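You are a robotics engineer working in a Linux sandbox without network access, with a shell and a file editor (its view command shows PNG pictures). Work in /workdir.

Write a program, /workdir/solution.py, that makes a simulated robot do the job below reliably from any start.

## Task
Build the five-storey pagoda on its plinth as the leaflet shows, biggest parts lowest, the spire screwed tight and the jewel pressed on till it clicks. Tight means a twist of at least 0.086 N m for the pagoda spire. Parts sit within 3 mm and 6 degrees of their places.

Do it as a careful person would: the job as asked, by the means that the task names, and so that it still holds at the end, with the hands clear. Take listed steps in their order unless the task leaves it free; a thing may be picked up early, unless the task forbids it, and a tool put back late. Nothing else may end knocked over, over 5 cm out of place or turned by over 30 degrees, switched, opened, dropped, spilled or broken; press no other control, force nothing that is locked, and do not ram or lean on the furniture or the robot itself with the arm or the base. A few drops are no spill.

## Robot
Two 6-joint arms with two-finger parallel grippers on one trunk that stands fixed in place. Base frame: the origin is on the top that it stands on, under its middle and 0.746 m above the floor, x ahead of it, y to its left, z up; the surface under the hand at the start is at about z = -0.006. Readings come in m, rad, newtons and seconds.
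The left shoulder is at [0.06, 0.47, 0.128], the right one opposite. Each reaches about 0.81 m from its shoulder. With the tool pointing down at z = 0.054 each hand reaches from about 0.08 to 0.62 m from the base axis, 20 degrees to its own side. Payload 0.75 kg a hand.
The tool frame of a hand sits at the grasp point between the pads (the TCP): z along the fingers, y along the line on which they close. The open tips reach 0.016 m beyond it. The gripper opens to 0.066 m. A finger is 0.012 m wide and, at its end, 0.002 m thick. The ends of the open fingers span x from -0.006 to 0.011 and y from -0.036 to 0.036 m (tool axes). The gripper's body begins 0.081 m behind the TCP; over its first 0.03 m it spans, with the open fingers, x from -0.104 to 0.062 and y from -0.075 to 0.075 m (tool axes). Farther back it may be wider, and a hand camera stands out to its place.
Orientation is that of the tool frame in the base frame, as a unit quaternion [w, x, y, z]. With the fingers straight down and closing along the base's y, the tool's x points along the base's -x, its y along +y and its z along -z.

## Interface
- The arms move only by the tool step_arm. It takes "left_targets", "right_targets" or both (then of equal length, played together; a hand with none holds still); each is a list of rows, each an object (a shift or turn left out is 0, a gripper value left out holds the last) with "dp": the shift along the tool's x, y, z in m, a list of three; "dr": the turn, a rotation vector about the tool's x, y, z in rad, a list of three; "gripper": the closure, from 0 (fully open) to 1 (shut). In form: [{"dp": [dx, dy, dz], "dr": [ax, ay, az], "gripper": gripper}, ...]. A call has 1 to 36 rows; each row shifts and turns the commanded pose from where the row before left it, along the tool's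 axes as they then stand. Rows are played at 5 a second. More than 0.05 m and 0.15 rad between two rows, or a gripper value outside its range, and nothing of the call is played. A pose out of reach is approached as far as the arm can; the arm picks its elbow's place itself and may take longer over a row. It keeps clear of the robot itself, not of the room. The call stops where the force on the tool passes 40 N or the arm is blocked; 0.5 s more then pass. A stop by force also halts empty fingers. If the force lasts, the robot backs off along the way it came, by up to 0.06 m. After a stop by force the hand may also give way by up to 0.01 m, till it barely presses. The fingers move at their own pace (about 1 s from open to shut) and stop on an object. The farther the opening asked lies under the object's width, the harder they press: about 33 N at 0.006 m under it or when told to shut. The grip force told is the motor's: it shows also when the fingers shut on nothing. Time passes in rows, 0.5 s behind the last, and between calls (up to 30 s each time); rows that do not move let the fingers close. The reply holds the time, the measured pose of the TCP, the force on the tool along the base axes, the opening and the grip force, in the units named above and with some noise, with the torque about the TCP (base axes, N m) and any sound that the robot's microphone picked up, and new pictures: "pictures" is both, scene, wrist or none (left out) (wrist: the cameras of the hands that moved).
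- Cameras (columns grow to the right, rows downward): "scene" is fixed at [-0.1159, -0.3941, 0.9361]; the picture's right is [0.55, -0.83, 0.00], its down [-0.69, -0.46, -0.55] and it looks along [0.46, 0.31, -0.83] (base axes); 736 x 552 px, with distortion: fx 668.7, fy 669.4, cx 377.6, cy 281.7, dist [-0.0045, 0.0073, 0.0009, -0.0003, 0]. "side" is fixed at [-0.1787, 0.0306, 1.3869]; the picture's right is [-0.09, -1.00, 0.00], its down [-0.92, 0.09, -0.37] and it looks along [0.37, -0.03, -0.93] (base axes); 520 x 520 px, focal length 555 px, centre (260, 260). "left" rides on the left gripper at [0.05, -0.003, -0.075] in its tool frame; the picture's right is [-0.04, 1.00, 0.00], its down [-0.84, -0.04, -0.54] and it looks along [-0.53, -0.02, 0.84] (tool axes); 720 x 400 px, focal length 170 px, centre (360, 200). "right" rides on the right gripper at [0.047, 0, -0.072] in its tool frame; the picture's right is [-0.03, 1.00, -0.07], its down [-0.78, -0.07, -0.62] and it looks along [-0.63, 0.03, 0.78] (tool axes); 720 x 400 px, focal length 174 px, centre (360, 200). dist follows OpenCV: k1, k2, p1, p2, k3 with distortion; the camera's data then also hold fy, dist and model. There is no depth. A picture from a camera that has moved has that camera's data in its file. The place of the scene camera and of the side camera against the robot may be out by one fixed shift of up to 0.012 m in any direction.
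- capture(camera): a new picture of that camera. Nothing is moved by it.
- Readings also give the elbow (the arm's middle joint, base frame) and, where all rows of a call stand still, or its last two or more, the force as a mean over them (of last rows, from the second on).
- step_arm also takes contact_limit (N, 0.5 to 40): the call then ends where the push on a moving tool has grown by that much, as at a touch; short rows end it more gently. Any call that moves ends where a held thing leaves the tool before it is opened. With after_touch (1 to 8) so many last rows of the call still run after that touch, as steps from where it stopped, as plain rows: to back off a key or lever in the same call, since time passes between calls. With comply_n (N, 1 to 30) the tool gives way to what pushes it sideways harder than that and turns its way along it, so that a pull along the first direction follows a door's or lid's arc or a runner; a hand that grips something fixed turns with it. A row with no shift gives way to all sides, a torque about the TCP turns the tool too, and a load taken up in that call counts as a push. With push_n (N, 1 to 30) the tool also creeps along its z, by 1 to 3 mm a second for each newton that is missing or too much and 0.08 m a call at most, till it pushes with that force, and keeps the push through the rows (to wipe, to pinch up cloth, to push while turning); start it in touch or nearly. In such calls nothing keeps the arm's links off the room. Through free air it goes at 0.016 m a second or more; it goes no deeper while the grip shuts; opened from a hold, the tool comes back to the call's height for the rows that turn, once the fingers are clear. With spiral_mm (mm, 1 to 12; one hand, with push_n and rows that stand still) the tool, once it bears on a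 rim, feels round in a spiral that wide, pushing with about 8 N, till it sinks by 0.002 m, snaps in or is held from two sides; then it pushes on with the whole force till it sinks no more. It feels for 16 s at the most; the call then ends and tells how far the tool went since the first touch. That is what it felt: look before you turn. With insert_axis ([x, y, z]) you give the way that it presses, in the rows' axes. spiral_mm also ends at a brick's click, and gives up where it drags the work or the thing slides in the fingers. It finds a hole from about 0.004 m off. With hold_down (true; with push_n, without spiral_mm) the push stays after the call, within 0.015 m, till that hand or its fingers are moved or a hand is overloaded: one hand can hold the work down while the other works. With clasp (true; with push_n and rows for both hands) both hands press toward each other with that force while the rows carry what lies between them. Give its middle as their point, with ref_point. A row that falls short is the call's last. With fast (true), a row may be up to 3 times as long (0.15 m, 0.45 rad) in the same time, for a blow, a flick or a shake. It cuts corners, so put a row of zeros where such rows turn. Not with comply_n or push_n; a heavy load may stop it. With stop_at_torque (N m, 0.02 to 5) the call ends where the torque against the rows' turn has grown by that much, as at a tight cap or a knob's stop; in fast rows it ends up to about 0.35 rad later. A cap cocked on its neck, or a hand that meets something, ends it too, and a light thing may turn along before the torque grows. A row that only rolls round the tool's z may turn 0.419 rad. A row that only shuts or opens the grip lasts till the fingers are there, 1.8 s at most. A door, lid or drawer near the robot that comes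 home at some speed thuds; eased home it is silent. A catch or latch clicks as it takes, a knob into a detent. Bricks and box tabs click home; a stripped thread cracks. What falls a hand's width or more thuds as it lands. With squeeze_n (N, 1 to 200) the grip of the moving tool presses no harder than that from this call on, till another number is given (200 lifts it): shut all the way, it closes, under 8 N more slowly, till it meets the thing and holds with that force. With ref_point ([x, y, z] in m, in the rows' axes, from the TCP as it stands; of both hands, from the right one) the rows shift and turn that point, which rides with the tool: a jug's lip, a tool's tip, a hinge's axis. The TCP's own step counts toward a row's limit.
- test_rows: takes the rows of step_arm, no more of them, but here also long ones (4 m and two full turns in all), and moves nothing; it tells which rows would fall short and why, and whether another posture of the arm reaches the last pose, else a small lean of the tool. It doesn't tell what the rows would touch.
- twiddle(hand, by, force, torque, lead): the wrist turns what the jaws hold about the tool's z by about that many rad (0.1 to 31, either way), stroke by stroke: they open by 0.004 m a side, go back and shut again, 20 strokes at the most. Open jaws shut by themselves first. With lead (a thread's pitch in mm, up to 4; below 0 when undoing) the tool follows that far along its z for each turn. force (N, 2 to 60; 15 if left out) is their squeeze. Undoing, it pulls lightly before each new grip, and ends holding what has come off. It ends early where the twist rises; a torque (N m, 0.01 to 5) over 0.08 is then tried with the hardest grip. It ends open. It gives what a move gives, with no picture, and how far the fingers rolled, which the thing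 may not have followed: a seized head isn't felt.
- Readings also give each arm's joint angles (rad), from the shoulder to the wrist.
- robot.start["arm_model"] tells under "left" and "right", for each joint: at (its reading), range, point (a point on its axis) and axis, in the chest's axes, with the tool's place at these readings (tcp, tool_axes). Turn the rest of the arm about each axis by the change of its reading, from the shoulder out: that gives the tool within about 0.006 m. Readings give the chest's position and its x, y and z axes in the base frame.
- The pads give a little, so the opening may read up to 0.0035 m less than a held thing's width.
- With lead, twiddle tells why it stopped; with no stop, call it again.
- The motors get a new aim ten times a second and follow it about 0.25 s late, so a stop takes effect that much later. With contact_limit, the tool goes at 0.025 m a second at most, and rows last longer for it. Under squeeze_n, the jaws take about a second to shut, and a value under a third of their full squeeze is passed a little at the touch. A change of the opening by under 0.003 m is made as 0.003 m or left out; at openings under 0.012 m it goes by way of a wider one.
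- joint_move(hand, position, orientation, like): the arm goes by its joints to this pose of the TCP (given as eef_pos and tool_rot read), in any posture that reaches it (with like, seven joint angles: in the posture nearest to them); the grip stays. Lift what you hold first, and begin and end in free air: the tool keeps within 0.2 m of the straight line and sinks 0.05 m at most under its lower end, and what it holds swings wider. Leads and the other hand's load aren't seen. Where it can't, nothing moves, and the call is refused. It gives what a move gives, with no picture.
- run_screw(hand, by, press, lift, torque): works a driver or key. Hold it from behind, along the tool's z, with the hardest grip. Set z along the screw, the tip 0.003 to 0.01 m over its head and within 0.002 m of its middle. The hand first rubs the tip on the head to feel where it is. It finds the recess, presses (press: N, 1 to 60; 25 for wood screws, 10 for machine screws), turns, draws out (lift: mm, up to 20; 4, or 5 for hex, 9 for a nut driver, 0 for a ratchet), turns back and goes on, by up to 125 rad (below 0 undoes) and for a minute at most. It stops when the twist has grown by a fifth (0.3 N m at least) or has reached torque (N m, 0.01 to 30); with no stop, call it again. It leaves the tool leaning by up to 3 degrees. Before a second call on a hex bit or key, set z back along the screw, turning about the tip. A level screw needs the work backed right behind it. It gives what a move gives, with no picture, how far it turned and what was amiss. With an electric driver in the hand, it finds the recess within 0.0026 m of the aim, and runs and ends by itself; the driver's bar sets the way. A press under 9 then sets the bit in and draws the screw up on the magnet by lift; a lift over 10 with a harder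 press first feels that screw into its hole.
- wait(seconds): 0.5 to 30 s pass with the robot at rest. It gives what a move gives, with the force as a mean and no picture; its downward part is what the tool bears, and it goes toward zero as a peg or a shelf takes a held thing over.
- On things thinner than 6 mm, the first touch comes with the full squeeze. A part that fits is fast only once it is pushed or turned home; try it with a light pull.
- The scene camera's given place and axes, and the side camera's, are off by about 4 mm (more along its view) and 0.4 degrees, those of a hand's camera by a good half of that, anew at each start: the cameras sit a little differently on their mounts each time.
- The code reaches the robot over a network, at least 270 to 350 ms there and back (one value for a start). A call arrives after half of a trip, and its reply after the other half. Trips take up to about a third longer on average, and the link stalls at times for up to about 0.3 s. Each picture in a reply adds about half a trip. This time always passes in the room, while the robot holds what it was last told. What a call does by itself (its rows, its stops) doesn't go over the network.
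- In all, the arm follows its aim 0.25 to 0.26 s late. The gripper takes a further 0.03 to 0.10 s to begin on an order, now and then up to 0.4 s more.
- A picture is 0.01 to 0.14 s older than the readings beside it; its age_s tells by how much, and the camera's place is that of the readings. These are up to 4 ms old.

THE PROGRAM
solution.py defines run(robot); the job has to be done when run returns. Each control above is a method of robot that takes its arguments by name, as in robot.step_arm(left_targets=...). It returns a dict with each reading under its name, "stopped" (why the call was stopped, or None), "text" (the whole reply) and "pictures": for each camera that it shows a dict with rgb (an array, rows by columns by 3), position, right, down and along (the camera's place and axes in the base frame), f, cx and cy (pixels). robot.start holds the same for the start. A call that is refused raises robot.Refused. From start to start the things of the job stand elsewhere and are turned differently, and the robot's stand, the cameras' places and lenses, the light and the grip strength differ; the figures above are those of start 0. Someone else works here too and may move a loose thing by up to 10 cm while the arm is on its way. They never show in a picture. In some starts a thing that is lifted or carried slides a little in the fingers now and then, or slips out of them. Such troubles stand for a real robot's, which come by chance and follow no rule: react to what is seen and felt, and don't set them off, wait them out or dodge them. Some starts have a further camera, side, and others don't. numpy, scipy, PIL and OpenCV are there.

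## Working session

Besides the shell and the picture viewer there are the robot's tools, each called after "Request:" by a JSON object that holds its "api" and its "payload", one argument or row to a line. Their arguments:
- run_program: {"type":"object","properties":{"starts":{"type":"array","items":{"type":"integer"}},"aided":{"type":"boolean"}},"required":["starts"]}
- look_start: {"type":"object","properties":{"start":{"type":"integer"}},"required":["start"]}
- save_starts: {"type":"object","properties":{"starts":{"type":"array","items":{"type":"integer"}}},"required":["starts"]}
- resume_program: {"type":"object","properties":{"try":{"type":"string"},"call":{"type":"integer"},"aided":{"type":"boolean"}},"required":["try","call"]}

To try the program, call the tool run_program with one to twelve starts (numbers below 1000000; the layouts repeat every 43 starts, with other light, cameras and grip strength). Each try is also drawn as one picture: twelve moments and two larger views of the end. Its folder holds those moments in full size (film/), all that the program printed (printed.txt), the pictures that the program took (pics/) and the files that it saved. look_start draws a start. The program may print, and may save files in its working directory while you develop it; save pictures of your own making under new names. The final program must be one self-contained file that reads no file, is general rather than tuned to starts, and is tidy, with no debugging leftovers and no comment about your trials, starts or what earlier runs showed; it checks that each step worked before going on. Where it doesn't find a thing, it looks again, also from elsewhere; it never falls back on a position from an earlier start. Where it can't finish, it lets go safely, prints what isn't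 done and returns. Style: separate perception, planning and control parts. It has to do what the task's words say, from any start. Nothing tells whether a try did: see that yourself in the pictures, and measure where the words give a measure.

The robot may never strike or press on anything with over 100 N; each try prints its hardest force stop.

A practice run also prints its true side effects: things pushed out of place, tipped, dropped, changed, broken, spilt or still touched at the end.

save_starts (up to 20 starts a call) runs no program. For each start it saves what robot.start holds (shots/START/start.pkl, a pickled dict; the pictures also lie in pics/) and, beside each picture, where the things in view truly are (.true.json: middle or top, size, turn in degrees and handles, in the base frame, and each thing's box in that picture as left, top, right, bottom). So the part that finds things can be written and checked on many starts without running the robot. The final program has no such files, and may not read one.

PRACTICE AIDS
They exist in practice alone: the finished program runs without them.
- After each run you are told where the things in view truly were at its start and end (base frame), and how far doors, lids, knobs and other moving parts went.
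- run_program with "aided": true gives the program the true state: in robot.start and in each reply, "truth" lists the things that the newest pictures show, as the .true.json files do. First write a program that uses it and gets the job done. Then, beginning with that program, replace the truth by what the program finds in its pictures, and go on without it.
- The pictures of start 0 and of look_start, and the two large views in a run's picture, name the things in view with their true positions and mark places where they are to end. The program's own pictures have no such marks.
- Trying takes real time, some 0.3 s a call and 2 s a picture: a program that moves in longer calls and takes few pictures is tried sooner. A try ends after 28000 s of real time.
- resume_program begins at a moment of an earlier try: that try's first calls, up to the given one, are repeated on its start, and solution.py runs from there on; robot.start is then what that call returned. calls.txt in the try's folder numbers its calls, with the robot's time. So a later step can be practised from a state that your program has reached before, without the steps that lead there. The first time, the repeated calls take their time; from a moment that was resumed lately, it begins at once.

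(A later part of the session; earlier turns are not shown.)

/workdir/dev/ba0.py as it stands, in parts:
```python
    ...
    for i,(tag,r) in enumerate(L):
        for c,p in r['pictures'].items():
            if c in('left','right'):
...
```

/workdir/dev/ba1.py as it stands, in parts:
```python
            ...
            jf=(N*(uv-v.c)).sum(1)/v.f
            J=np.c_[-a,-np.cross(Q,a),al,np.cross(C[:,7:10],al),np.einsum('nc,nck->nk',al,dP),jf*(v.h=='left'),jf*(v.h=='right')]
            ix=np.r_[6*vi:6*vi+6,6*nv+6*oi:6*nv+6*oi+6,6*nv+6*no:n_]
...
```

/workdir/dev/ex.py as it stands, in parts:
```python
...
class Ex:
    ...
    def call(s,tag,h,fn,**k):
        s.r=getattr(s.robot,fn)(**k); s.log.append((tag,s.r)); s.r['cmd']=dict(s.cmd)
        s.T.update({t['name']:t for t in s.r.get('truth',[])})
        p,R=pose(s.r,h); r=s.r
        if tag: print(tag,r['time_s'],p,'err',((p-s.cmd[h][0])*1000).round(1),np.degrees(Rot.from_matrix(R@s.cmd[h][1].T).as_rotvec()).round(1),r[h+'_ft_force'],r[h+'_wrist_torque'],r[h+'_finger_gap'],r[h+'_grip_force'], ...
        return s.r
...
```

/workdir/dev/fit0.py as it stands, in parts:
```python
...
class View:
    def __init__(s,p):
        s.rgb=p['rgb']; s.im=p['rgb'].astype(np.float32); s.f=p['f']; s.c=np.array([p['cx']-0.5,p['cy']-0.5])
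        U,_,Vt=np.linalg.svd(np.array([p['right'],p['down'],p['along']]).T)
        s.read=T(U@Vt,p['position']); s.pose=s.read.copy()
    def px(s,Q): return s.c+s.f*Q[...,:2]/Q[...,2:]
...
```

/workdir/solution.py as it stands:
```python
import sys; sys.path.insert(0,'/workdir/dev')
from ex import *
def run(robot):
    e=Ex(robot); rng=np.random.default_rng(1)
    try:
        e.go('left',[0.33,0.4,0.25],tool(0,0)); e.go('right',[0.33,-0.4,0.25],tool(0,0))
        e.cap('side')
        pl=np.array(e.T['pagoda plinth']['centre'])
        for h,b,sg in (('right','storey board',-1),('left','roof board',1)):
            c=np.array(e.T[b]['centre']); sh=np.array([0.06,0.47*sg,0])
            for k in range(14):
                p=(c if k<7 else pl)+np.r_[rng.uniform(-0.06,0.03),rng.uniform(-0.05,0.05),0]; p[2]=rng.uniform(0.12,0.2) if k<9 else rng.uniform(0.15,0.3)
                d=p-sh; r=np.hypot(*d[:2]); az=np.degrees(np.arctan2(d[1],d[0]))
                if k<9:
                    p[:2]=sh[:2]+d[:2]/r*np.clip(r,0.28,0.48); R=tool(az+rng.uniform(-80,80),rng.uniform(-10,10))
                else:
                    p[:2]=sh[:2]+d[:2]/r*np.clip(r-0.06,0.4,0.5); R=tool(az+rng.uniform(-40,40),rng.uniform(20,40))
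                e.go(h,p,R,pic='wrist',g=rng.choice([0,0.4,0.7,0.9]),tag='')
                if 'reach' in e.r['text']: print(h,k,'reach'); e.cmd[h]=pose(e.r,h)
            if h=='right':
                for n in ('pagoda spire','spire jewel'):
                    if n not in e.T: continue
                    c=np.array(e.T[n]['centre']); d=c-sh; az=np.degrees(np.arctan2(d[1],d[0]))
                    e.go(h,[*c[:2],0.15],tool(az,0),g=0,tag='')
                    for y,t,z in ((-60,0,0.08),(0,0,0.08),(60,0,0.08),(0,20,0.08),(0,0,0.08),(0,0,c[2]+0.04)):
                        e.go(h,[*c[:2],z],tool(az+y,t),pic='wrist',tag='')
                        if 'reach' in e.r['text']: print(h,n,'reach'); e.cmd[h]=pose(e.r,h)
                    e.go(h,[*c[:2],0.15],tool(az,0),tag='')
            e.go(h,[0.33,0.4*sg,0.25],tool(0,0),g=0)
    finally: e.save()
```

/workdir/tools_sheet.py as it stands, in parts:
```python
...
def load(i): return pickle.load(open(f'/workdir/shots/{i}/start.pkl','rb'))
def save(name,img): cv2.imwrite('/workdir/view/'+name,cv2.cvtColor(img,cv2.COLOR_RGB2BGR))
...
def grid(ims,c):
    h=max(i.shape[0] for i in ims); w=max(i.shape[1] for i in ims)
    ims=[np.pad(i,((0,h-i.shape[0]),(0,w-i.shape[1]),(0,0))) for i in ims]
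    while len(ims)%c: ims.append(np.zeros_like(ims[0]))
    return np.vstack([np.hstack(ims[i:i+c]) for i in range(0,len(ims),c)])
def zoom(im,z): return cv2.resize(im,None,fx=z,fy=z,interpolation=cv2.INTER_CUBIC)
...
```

View /workdir/view/sheet.png

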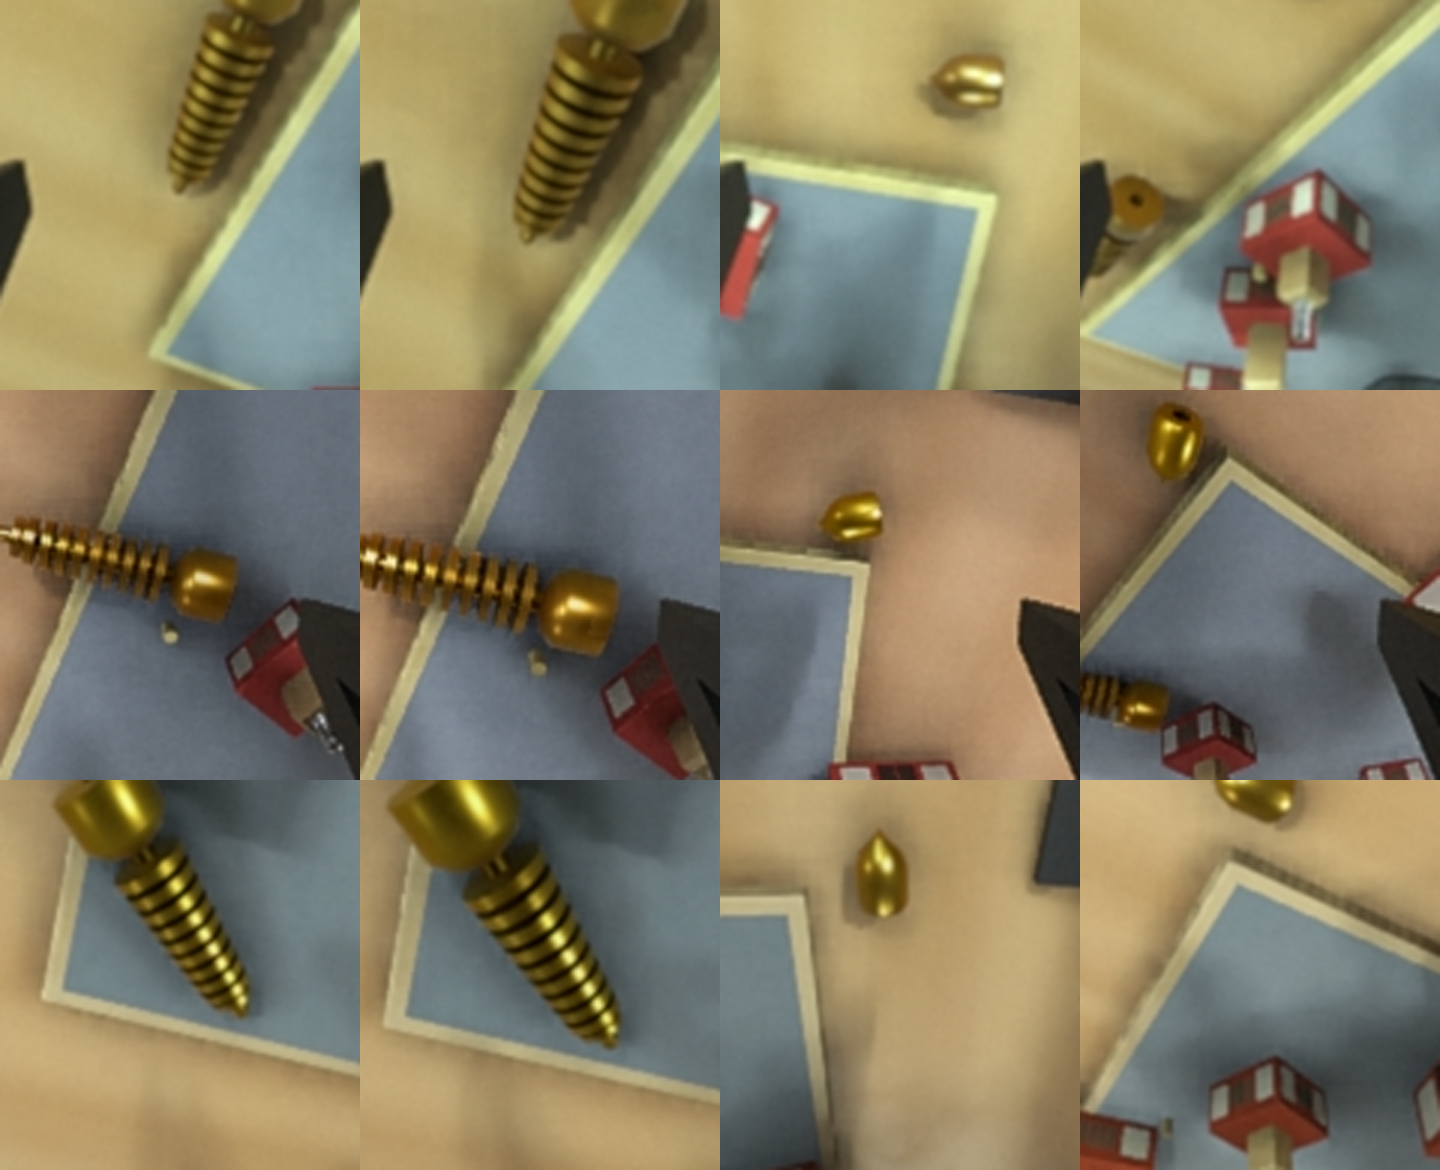

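View /workdir/view/sheet2.png

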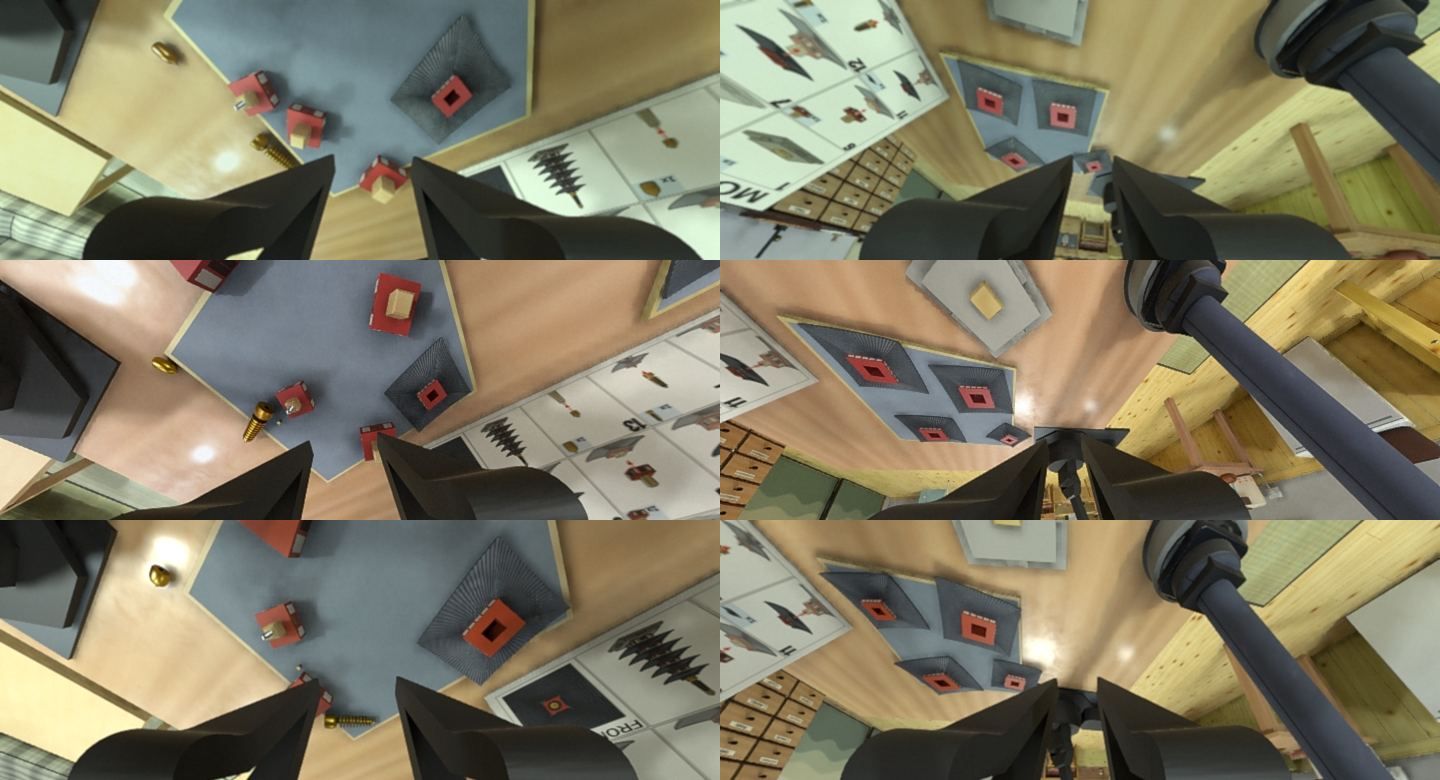

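```bash
cd /workdir; mkdir -p src; cat > src/00_geometry.py <<'E'
"""Builds the five-storey model pagoda with two arms.

Perception fits 3D models of the parts to the hand cameras' pictures and keeps one Kalman filter over
the parts' poses, their common scale and the arms' reading errors. Planning picks grips, regrips and
paths. Control drives the soft joints, and the job ties the steps together and checks each of them.
Lengths are in metres unless a name or a comment says millimetres.
"""
import itertools
from collections import namedtuple

import cv2
import numpy as np
from scipy.optimize import linear_sum_assignment
from scipy.spatial import ConvexHull
from scipy.spatial.transform import Rotation

# ======================================================================================================
# Geometry
# ======================================================================================================

MM = 0.001
DEG = np.pi / 180
X, Y, Z = np.eye(3)
HANDS = ("left", "right")
norm = np.linalg.norm


def turn(vector):
    return cv2.Rodrigues(np.asarray(vector, float))[0]


def turn_vector(matrix):
    return Rotation.from_matrix(matrix).as_rotvec()


def frame(rotation=None, place=(0, 0, 0)):
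    pose = np.eye(4)
    pose[:3, 3] = place
    if rotation is not None:
        pose[:3, :3] = rotation
    return pose


def frame_of_axes(axes, place):
    u, _, vt = np.linalg.svd(np.transpose(axes))
    return frame(u @ vt, place)


def shift(vector):
    return frame(None, vector)


def spin(vector):
    return frame(turn(vector))


def inverse(pose):
    return frame(pose[:3, :3].T, -pose[:3, :3].T @ pose[:3, 3])


def apply(pose, points):
    return points @ pose[:3, :3].T + pose[:3, 3]


def twist(step):
    """The pose given by a shift and a rotation vector."""
    return frame(turn(step[3:]), step[:3])


def untwist(pose):
    return np.r_[pose[:3, 3], turn_vector(pose[:3, :3])]


def cross(a, b):
    return a[..., [1, 2, 0]] * b[..., [2, 0, 1]] - a[..., [2, 0, 1]] * b[..., [1, 2, 0]]


def adjoint(pose):
    """Takes a small twist from the axes of a pose to those of its parent."""
    matrix = np.zeros((6, 6))
    matrix[:3, :3] = matrix[3:, 3:] = pose[:3, :3]
    matrix[:3, 3:] = cross(pose[:3, 3], pose[:3, :3].T).T
    return matrix


def between(start, end, share):
    step = untwist(inverse(start) @ end)
    return start @ twist(step * share)


def unit(vector):
    return vector / (norm(vector, axis=-1, keepdims=True) + 1e-12)


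def heading(vector):
    return np.arctan2(vector[1], vector[0])


def angle(a, b):
    return np.arccos(np.clip(unit(a) @ unit(b), -1, 1))


def wrap(value, period=2 * np.pi):
    return (value + period / 2) % period - period / 2


def swing(a, b):
    """The least rotation that takes direction a to direction b."""
    return turn(unit(cross(a, b)) * angle(a, b))


def spread(shift_mm, turn_deg):
    """Covariance of a twist from its standard deviations, each one number or three."""
    return np.diag(np.r_[np.ones(3) * shift_mm * MM, np.ones(3) * turn_deg * DEG] ** 2)
E
cat > src/10_shapes.py <<'E'
# ======================================================================================================
# The kit: shapes at their nominal size, z up, origin in the middle of the foot
# ======================================================================================================

RED, WOOD, STONE, TILE, BRASS, STEEL, HOLE, PAPER, FINGER, ROBOT, ROOM = range(11)


class Shape:
    """A union of convex pieces, each given as (corners in mm, material)."""

    def __init__(self, pieces, traced=lambda ends, material: True):
        planes, edges, faces, self.firsts, self.corners = [], [], [], [], []
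        self.materials = np.array([material for _, material in pieces])
        for corners, material in pieces:
            corners = np.array(corners, float) * MM
            hull = ConvexHull(corners)
            _, first, face = np.unique(hull.equations[:, :3].round(4) + 0.0, axis=0,
                                       return_index=True, return_inverse=True)
            for i, k in np.argwhere(face[:, None] < face[hull.neighbors]):
                ends = corners[np.delete(hull.simplices[i], k)]
                if traced(ends, material):
                    edges.append([*ends, corners.mean(0)])
                    faces.append([len(planes) + face[i], len(planes) + face[hull.neighbors[i, k]], material])
            self.firsts.append(len(planes))
            self.corners.append(corners)
            planes.extend(hull.equations[first])
        self.planes = np.array(planes)
        self.edges, self.faces = np.reshape(edges, (-1, 3, 3)), np.reshape(faces, (-1, 3)).astype(int)
        self.points = np.vstack(self.corners)
        self.middle = (self.points.min(0) + self.points.max(0)) / 2
        self.radius = norm(self.points - self.middle, axis=1).max()

    def hit(self, origin, rays):
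        """Depth and material of each ray's first hit; infinite depth where it misses."""
        slope = rays @ self.planes[:, :3].T + 1e-12
        depth = -(self.planes[:, :3] @ origin + self.planes[:, 3]) / slope
        entry = np.maximum.reduceat(np.where(slope < 0, depth, -np.inf), self.firsts, axis=1)
        leave = np.minimum.reduceat(np.where(slope > 0, depth, np.inf), self.firsts, axis=1)
        entry = np.where((entry < leave) & (entry > 0), entry, np.inf)
        return entry.min(1), self.materials[entry.argmin(1)]

    def distance(self, points):
        """Roughly how far each point lies outside; negative inside."""
        heights = points @ self.planes[:, :3].T + self.planes[:, 3]
        return np.maximum.reduceat(heights, self.firsts, axis=1).min(1)


def square(*levels):
    """Corners of a square solid from (width, height) levels."""
    return [(x * w / 2, y * w / 2, z) for w, z in levels for x in (-1, 1) for y in (-1, 1)]


def lathe(*levels, sides=16):
    """Corners of a round solid from (diameter, height) levels."""
    angles = np.arange(sides) * 2 * np.pi / sides
    grow = 1 / (1 + np.cos(np.pi / sides))
    return [(grow * d * np.cos(a), grow * d * np.sin(a), z) for d, z in levels for a in angles]


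def box(xs, ys, zs):
    return list(itertools.product(xs, ys, zs))


class Part:
    """One piece of the kit. `seat` is the height at which the next piece sits on it, `hold` the
    (width, lowest, highest) of the stretch that the fingers take, `bulk` a plain body for clearances."""

    def __init__(self, name, kind, shape, bulk, seat, hold):
        self.name, self.kind, self.shape = name, kind, shape
        self.bulk = Shape([(corners, ROOM) for corners in bulk])
        self.seat = seat * MM
        self.hold_width, self.hold_low, self.hold_high = np.array(hold) * MM
        self.width = 2 * shape.points[:, 0].max()
        self.height = shape.points[:, 2].max()
        self.round = kind in ("spire", "jewel")


def make_plinth():
    steps = [square((120, 0), (120, 10)), square((97.4, 10), (97.4, 19))]
    peg = square((27.2, 19), (27.2, 26.1), (23.4, 28.7))
    shape = Shape([(steps[0], STONE), (steps[1], STONE), (peg, WOOD)])
    return Part("plinth", "plinth", shape, steps + [peg], 19, (27.2, 19, 26))


def make_storey(rank, size):
    width, height, peg_width = 53.5 - 5.57 * rank, 20.1 if rank else 27.8, 24.23 - 3.25 * rank
    top = height + (27.4 if rank < 4 else 17.4)
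    body = square((width, 0), (width, height))
    peg = square((peg_width, height), (peg_width, top - 2.6), (peg_width - 3.8, top))
    pieces = [(body, RED), (peg, WOOD)]
    if rank == 4:
        pieces.append((lathe((4.8, top), (4.8, 50.2), sides=8), STEEL))
    return Part(f"{size} storey", "storey", Shape(pieces), [corners for corners, _ in pieces],
                height, (peg_width, height, top - 2.6))


def make_roof(rank, size):
    eave, collar = 59.6 - 4.625 * rank, (52.0, 46.3, 40.85, 35.3, 26.1)[rank]
    hole = 25.2 - 3.25 * rank
    balcony = square((collar, 11.65), (collar, 18.55))
    pieces = [(balcony, RED), (square((hole, 18.5), (hole, 18.6)), HOLE)]
    marks = (-1, -0.75, -0.4, 0.4, 0.75, 1)
    for side, span in itertools.product(range(4), zip(marks, marks[1:])):
        wedge = [(r, r * u, z) for u in span for r, z in
                 ((eave, 3.7 * abs(u) ** 3), (eave, 2.9 + 3.7 * abs(u) ** 3), (collar / 2, 1), (collar / 2, 10.6))]
        pieces.append((np.array(wedge) @ turn(Z * side * np.pi / 2), TILE))

    def on_rim(ends, material):
        return material != TILE or np.abs(ends[:, :2]).max(1).min() > 0.99 * eave * MM

    skirt = square((2 * eave, 0), (2 * eave, 4), (collar, 11))
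    return Part(f"{size} roof", "roof", Shape(pieces, on_rim), [skirt, balcony], 18.55, (collar, 11.65, 18.55))


def make_spire():
    pieces = [lathe((20.3, 0), (20.3, 11), (13, 15.5)), lathe((4.5, 15), (4.5, 66.8), (2.6, 68.2), sides=8)]
    for ring in range(9):
        diameter, low = 18.2 - 0.45 * ring, 19.3 + 4.6 * ring
        pieces.append(lathe((diameter, low), (diameter, low + 2.4)))
    pieces.append(lathe((12.6, 59.7), (12.6, 61.7)))
    bulk = lathe((20.3, 0), (20.3, 11), (13, 61.7), (4, 68.2), sides=8)
    return Part("spire", "spire", Shape([(piece, BRASS) for piece in pieces]), [bulk], 61.7, (17, 19, 58))


def make_jewel():
    levels = (10.5, 0), (12.6, 3.5), (13, 8), (11.5, 12), (6, 15.8), (0.8, 18)
    return Part("jewel", "jewel", Shape([(lathe(*levels), BRASS)]), [lathe(*levels, sides=8)], 18, (13, 3, 11))


SIZES = ("biggest", "big", "medium", "small", "smallest")
PLINTH, SPIRE, JEWEL = make_plinth(), make_spire(), make_jewel()
STOREYS = [make_storey(*entry) for entry in enumerate(SIZES)]
ROOFS = [make_roof(*entry) for entry in enumerate(SIZES)]
PARTS = [PLINTH, *itertools.chain(*zip(STOREYS, ROOFS)), SPIRE, JEWEL]  # in the leaflet's order


def make_finger(side):
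    """A finger in the axes of the tool, its pad at y = 0: the pointed blade and the bracket behind it."""
    blade = [(6.0, 0, 16), (-2.6, 0, 16), (6.0, 1.6, 16), (-2.6, 1.6, 16),
             (-18, 0, -50), (20, 0, -40), (20, 23, -40), (-18, 23, -50)]
    bracket = box((-20, 27), (1, 28), (-85, -44)) + box((31,), (1, 28), (-64, -50))
    mirror = np.array([1, side, 1])
    return Shape([(blade * mirror, FINGER), (bracket * mirror, ROBOT)], lambda ends, material: material == FINGER)


FINGERS = {side: make_finger(side) for side in (-1, 1)}
E
cat > src/20_vision.py <<'E'
# ======================================================================================================
# Perception: pictures, colours and the fit of a shape's outline to a picture
# ======================================================================================================

Outline = namedtuple("Outline", "points normals inside outside")
Fit = namedtuple("Fit", "pose information pull quality count")


def soft(value):
    return 1 / (1 + np.exp(-np.clip(value, -20, 20)))


def likeness(colours):
    """How well white-balanced colours suit each material, from 0 to 1, along a new last axis."""
    r, g, b = np.moveaxis(np.log(colours + 8), -1, 0)
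    tint = np.abs(r - g) + np.abs(g - b)
    black = soft((4.2 - np.maximum(r, b)) * 8)
    by_material = {
        RED: soft((r - 2 * g + b - 0.22) * 10) * soft((r - g - 0.3) * 12),
        WOOD: soft((g - b - 0.18) * 14) * soft((0.4 - r + g) * 12) * soft((g - 3.8) * 6),
        STONE: soft((0.25 - tint) * 16) * soft((g - 4.0) * 8),
        TILE: soft((0.33 - tint) * 10) * soft((4.8 - g) * 6),
        BRASS: soft((g - b - 0.62) * 9) * soft((0.1 - r + 2 * g - b) * 8),
        STEEL: soft((0.3 - tint) * 12),
        HOLE: soft((4.6 - r) * 4),
        PAPER: soft((0.2 - tint) * 20) * soft((g - 4.6) * 10),
        FINGER: black * soft((0.5 - tint) * 10),
        ROBOT: black,
        ROOM: soft((np.maximum(r, b) - 3.7) * 8),
    }
    return np.stack([by_material[material] for material in range(ROOM + 1)], -1)


class Picture:
    """A pinhole picture. Poses handed to it are in its camera's axes and may hold a scale."""

    def __init__(self, shot, gains=1.0):
        self.rgb = shot["rgb"].astype(np.float32) * np.float32(gains)
        self.focal = shot["f"]
        self.centre = np.array([shot["cx"], shot["cy"]]) - 0.5
        self.size = np.array(self.rgb.shape[1::-1])

    def project(self, points):
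        return self.centre + self.focal * points[..., :2] / np.maximum(points[..., 2:], 1e-3)

    def rays(self, pixels):
        pixels = np.atleast_2d(pixels)
        return np.c_[(pixels - self.centre) / self.focal, np.ones(len(pixels))]

    def contains(self, pixels, margin=0):
        return ((pixels > margin) & (pixels < self.size - 1 - margin)).all(-1)

    def colours(self, pixels):
        pixels = pixels.astype(np.float32)
        return cv2.remap(self.rgb, pixels[..., 0], pixels[..., 1], cv2.INTER_LINEAR,
                         borderMode=cv2.BORDER_REPLICATE)

    def cast(self, things, pixels):
        """Depth and material that each pixel would show of the (shape, pose) things."""
        rays = self.rays(pixels)
        ways = unit(rays)
        depth, material = np.full(len(rays), np.inf), np.full(len(rays), ROOM)
        for shape, pose in things:
            middle = apply(pose, shape.middle)
            near = np.flatnonzero(middle @ middle - (ways @ middle) ** 2 < (1.15 * shape.radius) ** 2)
            if len(near):
                back = np.linalg.inv(pose)
                found, made_of = shape.hit(back[:3, 3], rays[near] @ back[:3, :3].T)
                closer = found < depth[near]
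                depth[near[closer]], material[near[closer]] = found[closer], made_of[closer]
        return depth, material

    def outline(self, shape, pose, others, spacing=2.0):
        """Points on the visible borders between the shape's materials and whatever lies behind them."""
        facing = shape.planes[:, :3] @ np.linalg.inv(pose)[:3, 3] + shape.planes[:, 3] > 0
        edges = apply(pose, shape.edges)
        chosen = np.flatnonzero((facing[shape.faces[:, 0]] != facing[shape.faces[:, 1]])
                                & (edges[:, :2, 2].min(1) > 0.008))
        first, last, inner = np.moveaxis(edges[chosen], 1, 0)
        run = self.project(last) - self.project(first)
        normals = unit(run[:, ::-1] * [1, -1])
        inward = self.project(0.99 * first + 0.01 * inner) - self.project(first)
        normals *= -np.sign((normals * inward).sum(1))[:, None]
        lengths = np.minimum(norm(run, axis=1), 40 * spacing)
        marks = np.arange(spacing / 2, lengths.sum(), spacing)
        edge = np.searchsorted(np.cumsum(lengths), marks)
        share = ((np.cumsum(lengths)[edge] - marks) / lengths[edge])[:, None]
        points = shape.edges[chosen[edge], 0] * share + shape.edges[chosen[edge], 1] * (1 - share)
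        placed = apply(pose, points)
        shown = self.contains(self.project(placed), 3)
        points, placed, edge = points[shown], placed[shown], edge[shown]
        normals, inside = normals[edge], shape.faces[chosen[edge], 2]
        probes = self.project(placed) + np.array([-0.1, 0.1, -1.8, 1.8])[:, None, None] * normals
        depth, seen = (found.reshape(4, -1) for found in self.cast([(shape, pose), *others], probes.reshape(-1, 2)))
        clear = ((seen[0] == inside) & (seen[2] == inside) & (seen[1] != inside) & (seen[3] == seen[1])
                 & (depth[1] > placed[:, 2] - 0.002) & (depth[0] > placed[:, 2] - 0.006))
        return Outline(points[clear], normals[clear], inside[clear], seen[1, clear])

    def find_edges(self, pixels, outline, reach):
        """For each outline point: how far along its normal the real edge lies, and how sure that is."""
        steps = np.arange(-np.ceil(reach) - 3, np.ceil(reach) + 3.1, 0.5)
        along = outline.normals[:, None]
        colours = self.colours(pixels[:, None] + steps[:, None] * along)
        suits, rows = likeness(colours), np.arange(len(pixels))
        inside, outside = suits[rows, :, outline.inside], suits[rows, :, outline.outside]
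        k, roots = np.arange(6, len(steps) - 6), np.sqrt(colours)
        score = (np.sqrt(norm(roots[:, k + 2] - roots[:, k - 2], axis=2))
                 * (inside[:, k - 3] + inside[:, k - 5]) / 2
                 * (1 - 0.4 * (inside[:, k + 3] + inside[:, k + 5])) * (0.1 + 0.9 * outside[:, k + 4]))
        best = (score * np.exp(-0.6 * (steps[k] / reach) ** 2)).argmax(1)
        offsets, window = steps[k[best]], np.arange(-2.5, 2.6, 0.5)
        for _ in range(2):
            colours = self.colours(pixels[:, None] + (offsets[:, None] + window)[..., None] * along)
            before = colours[:, :3].mean(1)
            change = colours[:, -3:].mean(1) - before
            contrast = norm(change, axis=1) + 1e-6
            passed = np.einsum("nkc,nc->nk", colours[:, 2:-2] - before[:, None], change) / contrast[:, None] ** 2
            offsets = offsets + np.clip((0.5 - passed.clip(-0.2, 1.2).mean(1)) * 3.5, -1.5, 1.5)
        return offsets, np.clip(score[rows, best] / 0.6, 0, 1) ** 2 * np.clip((contrast - 6) / 20, 0, 1)

    def fit(self, shape, start, doubt, others=(), scale=1.0, rounds=9):
        """Moves a shape from the pose `start`, whose covariance is `doubt`, onto its edges in the picture.
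        The edges' evidence on the twist from `start` comes back as a Gaussian in information form."""
        sized, stiffness = np.diag([scale, scale, scale, 1]), np.linalg.inv(doubt)
        step, reach, result = np.zeros(6), None, None
        spacing = np.clip(shape.radius * self.focal / norm(apply(start, shape.middle)) / 14, 0.7, 3)
        for _ in range(rounds):
            pose = start @ twist(step)
            outline = self.outline(shape, pose @ sized, others, spacing)
            if len(outline.points) < 12:
                return None
            placed = apply(pose, outline.points * scale)
            lever = np.c_[outline.normals, -(outline.normals * placed[:, :2]).sum(1) / placed[:, 2]]
            lever = (lever * self.focal / placed[:, 2:]) @ pose[:3, :3]
            slopes = np.c_[lever @ turn(step[3:]).T, cross(outline.points * scale, lever)]
            if reach is None:
                reach = np.clip(2.5 * np.sqrt(((slopes @ doubt) * slopes).sum(1).mean()), 2, 12)
            offsets, sure = self.find_edges(self.project(placed), outline, reach)
            weights = sure / (1 + (offsets / (0.3 * reach)) ** 2) * spacing / (0.5 * reach) ** 2
            slopes = np.c_[slopes, np.ones(len(slopes))]  # blur widens or narrows an outline as a whole
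            full, pull = slopes.T @ (slopes * weights[:, None]), slopes.T @ (weights * offsets)
            blur = full[:6, 6] / (full[6, 6] + 1 / 0.15 ** 2)
            information = full[:6, :6] - np.outer(blur, full[6, :6])
            pull = pull[:6] - blur * pull[6] + information @ step
            change = np.linalg.solve(information + stiffness, pull) - step
            step = step + change
            moved = slopes[:, :6] @ change
            quality = np.mean((np.abs(offsets - moved) < 1) & (sure > 0.15))
            result = Fit(start @ twist(step), information, pull, quality, len(offsets) * spacing)
            if reach <= 2 and np.abs(moved).mean() < 0.15:
                break
            reach = max(2, min(reach, max(0.6 * reach, 3 * np.abs(moved).mean())))
        return result
E
cat > src/25_arm.py <<'E'
# ======================================================================================================
# Perception: the arms' geometry and readings
# ======================================================================================================

JOINTS = [0, 1, 3, 4, 5, 6]  # the third of the seven reported angles is no joint on these arms


class Linkage:
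    """Forward and inverse kinematics of one arm, as its motors read it."""

    def __init__(self, start, hand):
        model = start["arm_model"][hand]
        chest = shift(start["chest position"])
        self.hand = hand
        self.at, self.limits = np.array(model["at"])[JOINTS], np.array(model["range"])[JOINTS]
        self.pivots = apply(chest, np.array(model["point"])[JOINTS])
        self.axes = unit(np.array(model["axis"])[JOINTS])
        self.tool = chest @ frame_of_axes(model["tool_axes"], model["tcp"])
        self.shoulder = self.pivots[1]

    def chain(self, joints):
        """The tool's pose, and a point on and the direction of each joint's axis."""
        rotation, place = np.eye(3), np.zeros(3)
        pivots, axes = np.empty((6, 3)), np.empty((6, 3))
        for i, change in enumerate(joints - self.at):
            pivots[i], axes[i] = rotation @ self.pivots[i] + place, rotation @ self.axes[i]
            rotation = rotation @ turn(self.axes[i] * change)
            place = pivots[i] - rotation @ self.pivots[i]
        return frame(rotation, place) @ self.tool, pivots, axes

    def forward(self, joints):
        return self.chain(joints)[0]

    def jacobian(self, joints):
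        """The tool's pose, and its twist in its own axes for each joint."""
        pose, pivots, axes = self.chain(joints)
        back = pose[:3, :3]
        return pose, np.c_[cross(axes, pose[:3, 3] - pivots) @ back, axes @ back].T

    def solve(self, goal, joints):
        """The joint angles near `joints` that bring the tool to `goal`, or None."""
        for _ in range(30):
            pose, slopes = self.jacobian(joints)
            miss = untwist(inverse(pose) @ goal)
            if norm(miss) < 2e-5:
                return joints
            step = np.linalg.solve(slopes.T @ slopes + 0.01 * (miss @ miss) * np.eye(6), slopes.T @ miss)
            joints = joints + step * min(1, 0.5 / np.abs(step).max())
        return None

    def read(self, reply):
        """Joint angles from a reply, refined by its more finely rounded tool position."""
        joints = np.array(reply[f"{self.hand}_joint angles"])[JOINTS]
        told = frame(Rotation.from_quat(np.roll(reply[f"{self.hand}_tool_rot"], -1)).as_matrix(),
                     reply[f"{self.hand}_eef_pos"])
        pose, slopes = self.jacobian(joints)
        trust = np.array([4.0] * 3 + [0.4] * 3)
        slopes, miss = slopes * trust[:, None], untwist(inverse(pose) @ told) * trust
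        return joints + np.linalg.solve(slopes.T @ slopes + np.eye(6), slopes.T @ miss)

    def gravity(self, joints):
        """Rough torques of the arm's own weight on its joints."""
        pose, pivots, axes = self.chain(joints)
        torques = np.zeros(6)
        for carried_by, place in ((2, pivots[1:3].mean(0)), (3, pivots[[2, 4]].mean(0)),
                                  (6, apply(pose, np.array([-0.01, 0, -0.115])))):
            torques[:carried_by] += (axes * cross(place - pivots, -8 * Z)).sum(1)[:carried_by]
        return torques
E
cat > build.sh <<'E'
#!/bin/bash
# joins src/*.py into lib.py (dev import) ; "final" also writes solution.py
cd /workdir; python3 - "$@" <<'P'
import glob,sys
s='\n\n'.join(open(f).read() for f in sorted(glob.glob('src/*.py')))
open('dev/lib.py','w').write(s)
if 'final' in sys.argv: open('solution.py','w').write(s)
P
E
chmod +x build.sh; ./build.sh
cat > dev/du.py <<'E'
import sys,os; os.environ['OMP_NUM_THREADS']=os.environ['OPENBLAS_NUM_THREADS']='1'; sys.path[:0]=['/workdir','/workdir/dev']
from lib import *; import lib
from tools_sheet import load,truth,save,grid,zoom,rd,crop
import pickle,time,glob
np.set_printoptions(precision=2,suppress=True,linewidth=200)
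def tname(p): return {'plinth':'pagoda plinth','spire':'pagoda spire','jewel':'spire jewel'}.get(p.name) or p.name.replace(' ',' pagoda ')
BY={p.name:p for p in PARTS}
def draw(pic,things,z=2,only=None,cols=None):
    im=zoom(np.clip(pic.rgb,0,255).astype(np.uint8),z)
    for i,(s,M) in enumerate(things):
        if only is not None and i not in only: continue
        o=pic.outline(s,M,things[:i]+things[i+1:],3/z)
        u=np.round((pic.project(apply(M,o.points))+0.5)*z-0.5).astype(int)
        im[u[:,1],u[:,0]]=cols[i] if cols else (0,255,0)
    return im
def campose(p): return frame_of_axes([p['right'],p['down'],p['along']],p['position'])
E
cat > dev/fing.py <<'E'
from du import *
from scipy.optimize import least_squares
import scipy.sparse as sp
keys=dict(xn=6,xf=-2.6,zn=16,zf=16,th=1.6,xfar=-18,xk=20,yo=23,y0=0.,yb=0.)
def blade(x):
    d=dict(zip(keys,x)); y0=d['y0']; yb=d['yb']
    return np.array([(d['xn'],y0,d['zn']),(d['xf'],y0,d['zf']),(d['xn'],d['th'],d['zn']),(d['xf'],d['th'],d['zf']),(d['xfar'],yb,-50),(d['xk'],y0+(yb-y0)*56/66,-40),(d['xk'],d['yo'],-40),(d['xfar'],d['yo']-3,-50)])
V=[]
for i in range(46):
    s=load(i)
    for h in HANDS:
        L=Linkage(s,h); V.append([(i,h),Picture(s['pictures'][h]),inverse(L.forward(L.read(s)))@campose(s['pictures'][h]),s[h+'_finger_gap']])
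for i in (1,8,10):
    Lg=pickle.load(open(f'runs/007_start{i}/log.pkl','rb'))
    for t,r in Lg[1:]:
        for h in HANDS:
            if h in r['pictures'] and r[h+'_finger_gap']<0.06: V.append([(i,h),Picture(r['pictures'][h]),[v for v in V if v[0]==(i,h)][0][2],r[h+'_finger_gap']])
ids=sorted({v[0] for v in V}); E={k:np.zeros(6) for k in ids}; x=np.array(list(keys.values()),float); x0=x.copy()
for it,reach in enumerate([10,10,8,6,4,3,2,2,2]):
    br=np.array(box((-20, 27), (1, 28), (-85, -44)) + box((31,), (1, 28), (-64, -50)))
    F={sd:Shape([(blade(x)*[1,sd,1],FINGER),(br*[1,sd,1],ROBOT)],lambda e,m:m==FINGER) for sd in (-1,1)}
    dB=np.stack([(blade(x+np.eye(len(x))[k])-blade(x))*MM for k in range(len(x))],-1)
    n=len(x)+6*len(ids); H=np.zeros((n,n)); g=np.zeros(n); res=[]; ims=[]
    for k,pic,mount,gap in V:
        Ci=inverse(mount@twist(E[k])); th=[(F[sd],Ci@shift(Y*sd*gap/2)) for sd in (-1,1)]
        for j,sd in enumerate((-1,1)):
            o=pic.outline(*th[j],[th[1-j]]); o=Outline(*[a[(o.outside==ROOM)&(o.points[:,2]>-0.03)] for a in o]); M=th[j][1]
            if len(o.points)<3: continue
            Q=apply(M,o.points); off,w=pic.find_edges(pic.project(Q),o,reach); res+=list(off[w>.3]); w=w/(1+(off/(reach/4))**2)
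            a=np.c_[o.normals,-(o.normals*Q[:,:2]).sum(1)/Q[:,2]]*pic.focal/Q[:,2:]
            B=blade(x)*MM; P=o.points*[1,sd,1]; pr=np.array(list(itertools.combinations(range(8),2))); A=B[pr[:,0]]; D=B[pr[:,1]]-A
            t=np.clip(((P[:,None]-A)*D).sum(2)/(D*D).sum(1),0,1); e=norm(A+t[...,None]*D-P[:,None],axis=2).argmin(1); t=t[np.arange(len(e)),e][:,None,None]
            dP=dB[pr[e,0]]*(1-t)+dB[pr[e,1]]*t
            J=np.c_[np.einsum('nc,nck->nk',(a@M[:3,:3])*[1,sd,1],dP),-a,-cross(Q,a)]; ix=np.r_[:len(x),len(x)+6*ids.index(k)+np.arange(6)]
            H[np.ix_(ix,ix)]+=J.T@(J*w[:,None]); g[ix]+=J.T@(w*off)
        if it==8: ims.append(draw(pic,th)[250:720,300:1140])
    W=1/np.array([.0025]*3+[.005]*3)**2
    for j,k in enumerate(ids): ix=len(x)+6*j+np.arange(6); H[ix,ix]+=W; g[ix]-=W*E[k]
    ix=np.arange(len(x)); H[ix,ix]+=1
    d=np.linalg.solve(H,g); x+=d[ix]
    for j,k in enumerate(ids): E[k]+=d[len(x)+6*j:][:6]
    print(it,len(res),np.median(np.abs(res)),x)
e=np.array(list(E.values())); print(e.mean(0)*1000,e.std(0)*1000); print(dict(zip(keys,x.round(2))))
for h in HANDS: m=[v for v in V if v[0]==(0,h)][0][2]; print(h,m[:3,:3]@E[(0,h)][:3]*1000,m[:3,:3]@E[(0,h)][3:]*1000)
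m=np.array([untwist(v[2]) for v in V[:92]]); print(m.mean(0)*1000,m.std(0)*1000)
save('sheet.png',grid([ims[i] for i in (0,5,94,99)],2))
E
time python3 dev/fing.py
```

```text
0 20236 4.500053949654102 [  6.95  -1.65  17.73  15.75   4.4  -20.7   20.41  24.48   0.23   3.92]
1 21463 0.5198303908109665 [  8.13  -0.97  17.2   16.54   3.02 -23.44  20.09  26.37   0.05   5.74]
2 21197 0.2092403620481491 [  8.66  -0.88  16.62  16.54   2.14 -24.83  20.    26.89   0.02   6.55]
3 20878 0.13994229584932327 [  8.8   -0.92  16.47  16.49   1.8  -25.04  19.96  27.02   0.01   6.67]
4 20621 0.1299203634262085 [  8.84  -0.93  16.45  16.43   1.68 -25.04  19.98  27.02   0.01   6.68]
5 20536 0.12451506406068802 [  8.85  -0.95  16.47  16.44   1.67 -25.    20.03  26.98   0.01   6.68]
6 20463 0.11843614280223846 [  8.85  -0.96  16.5   16.48   1.66 -24.99  20.06  26.95   0.01   6.68]
7 20506 0.11544041335582733 [  8.86  -0.95  16.51  16.49   1.66 -25.    20.07  26.94   0.01   6.69]
8 20522 0.11464859545230865 [  8.86  -0.95  16.52  16.51   1.66 -25.    20.08  26.94   0.01   6.69]
[-0.37  0.   -0.02 -0.03 -0.17  0.23] [1.34 1.32 2.92 1.71 1.86 2.43]
{'xn': np.float64(8.86), 'xf': np.float64(-0.95), 'zn': np.float64(16.52), 'zf': np.float64(16.51), 'th': np.float64(1.66), 'xfar': np.float64(-25.0), 'xk': np.float64(20.08), 'yo': np.float64(26.94), 'y0': np.float64(0.01), 'yb': np.float64(6.69)}
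left [ 2.95 -0.55 -2.58] [-0.8   3.96 -2.85]
right [ 0.11 -1.73  1.29] [0.57 0.95 1.87]
[  50.09    1.04  -72.17 -475.88 -473.59 1525.85] [ 3.06  4.78  1.95 53.58 58.87 82.11]
real	0m5.747s
user	0m4.760s
sys	0m1.079s
```

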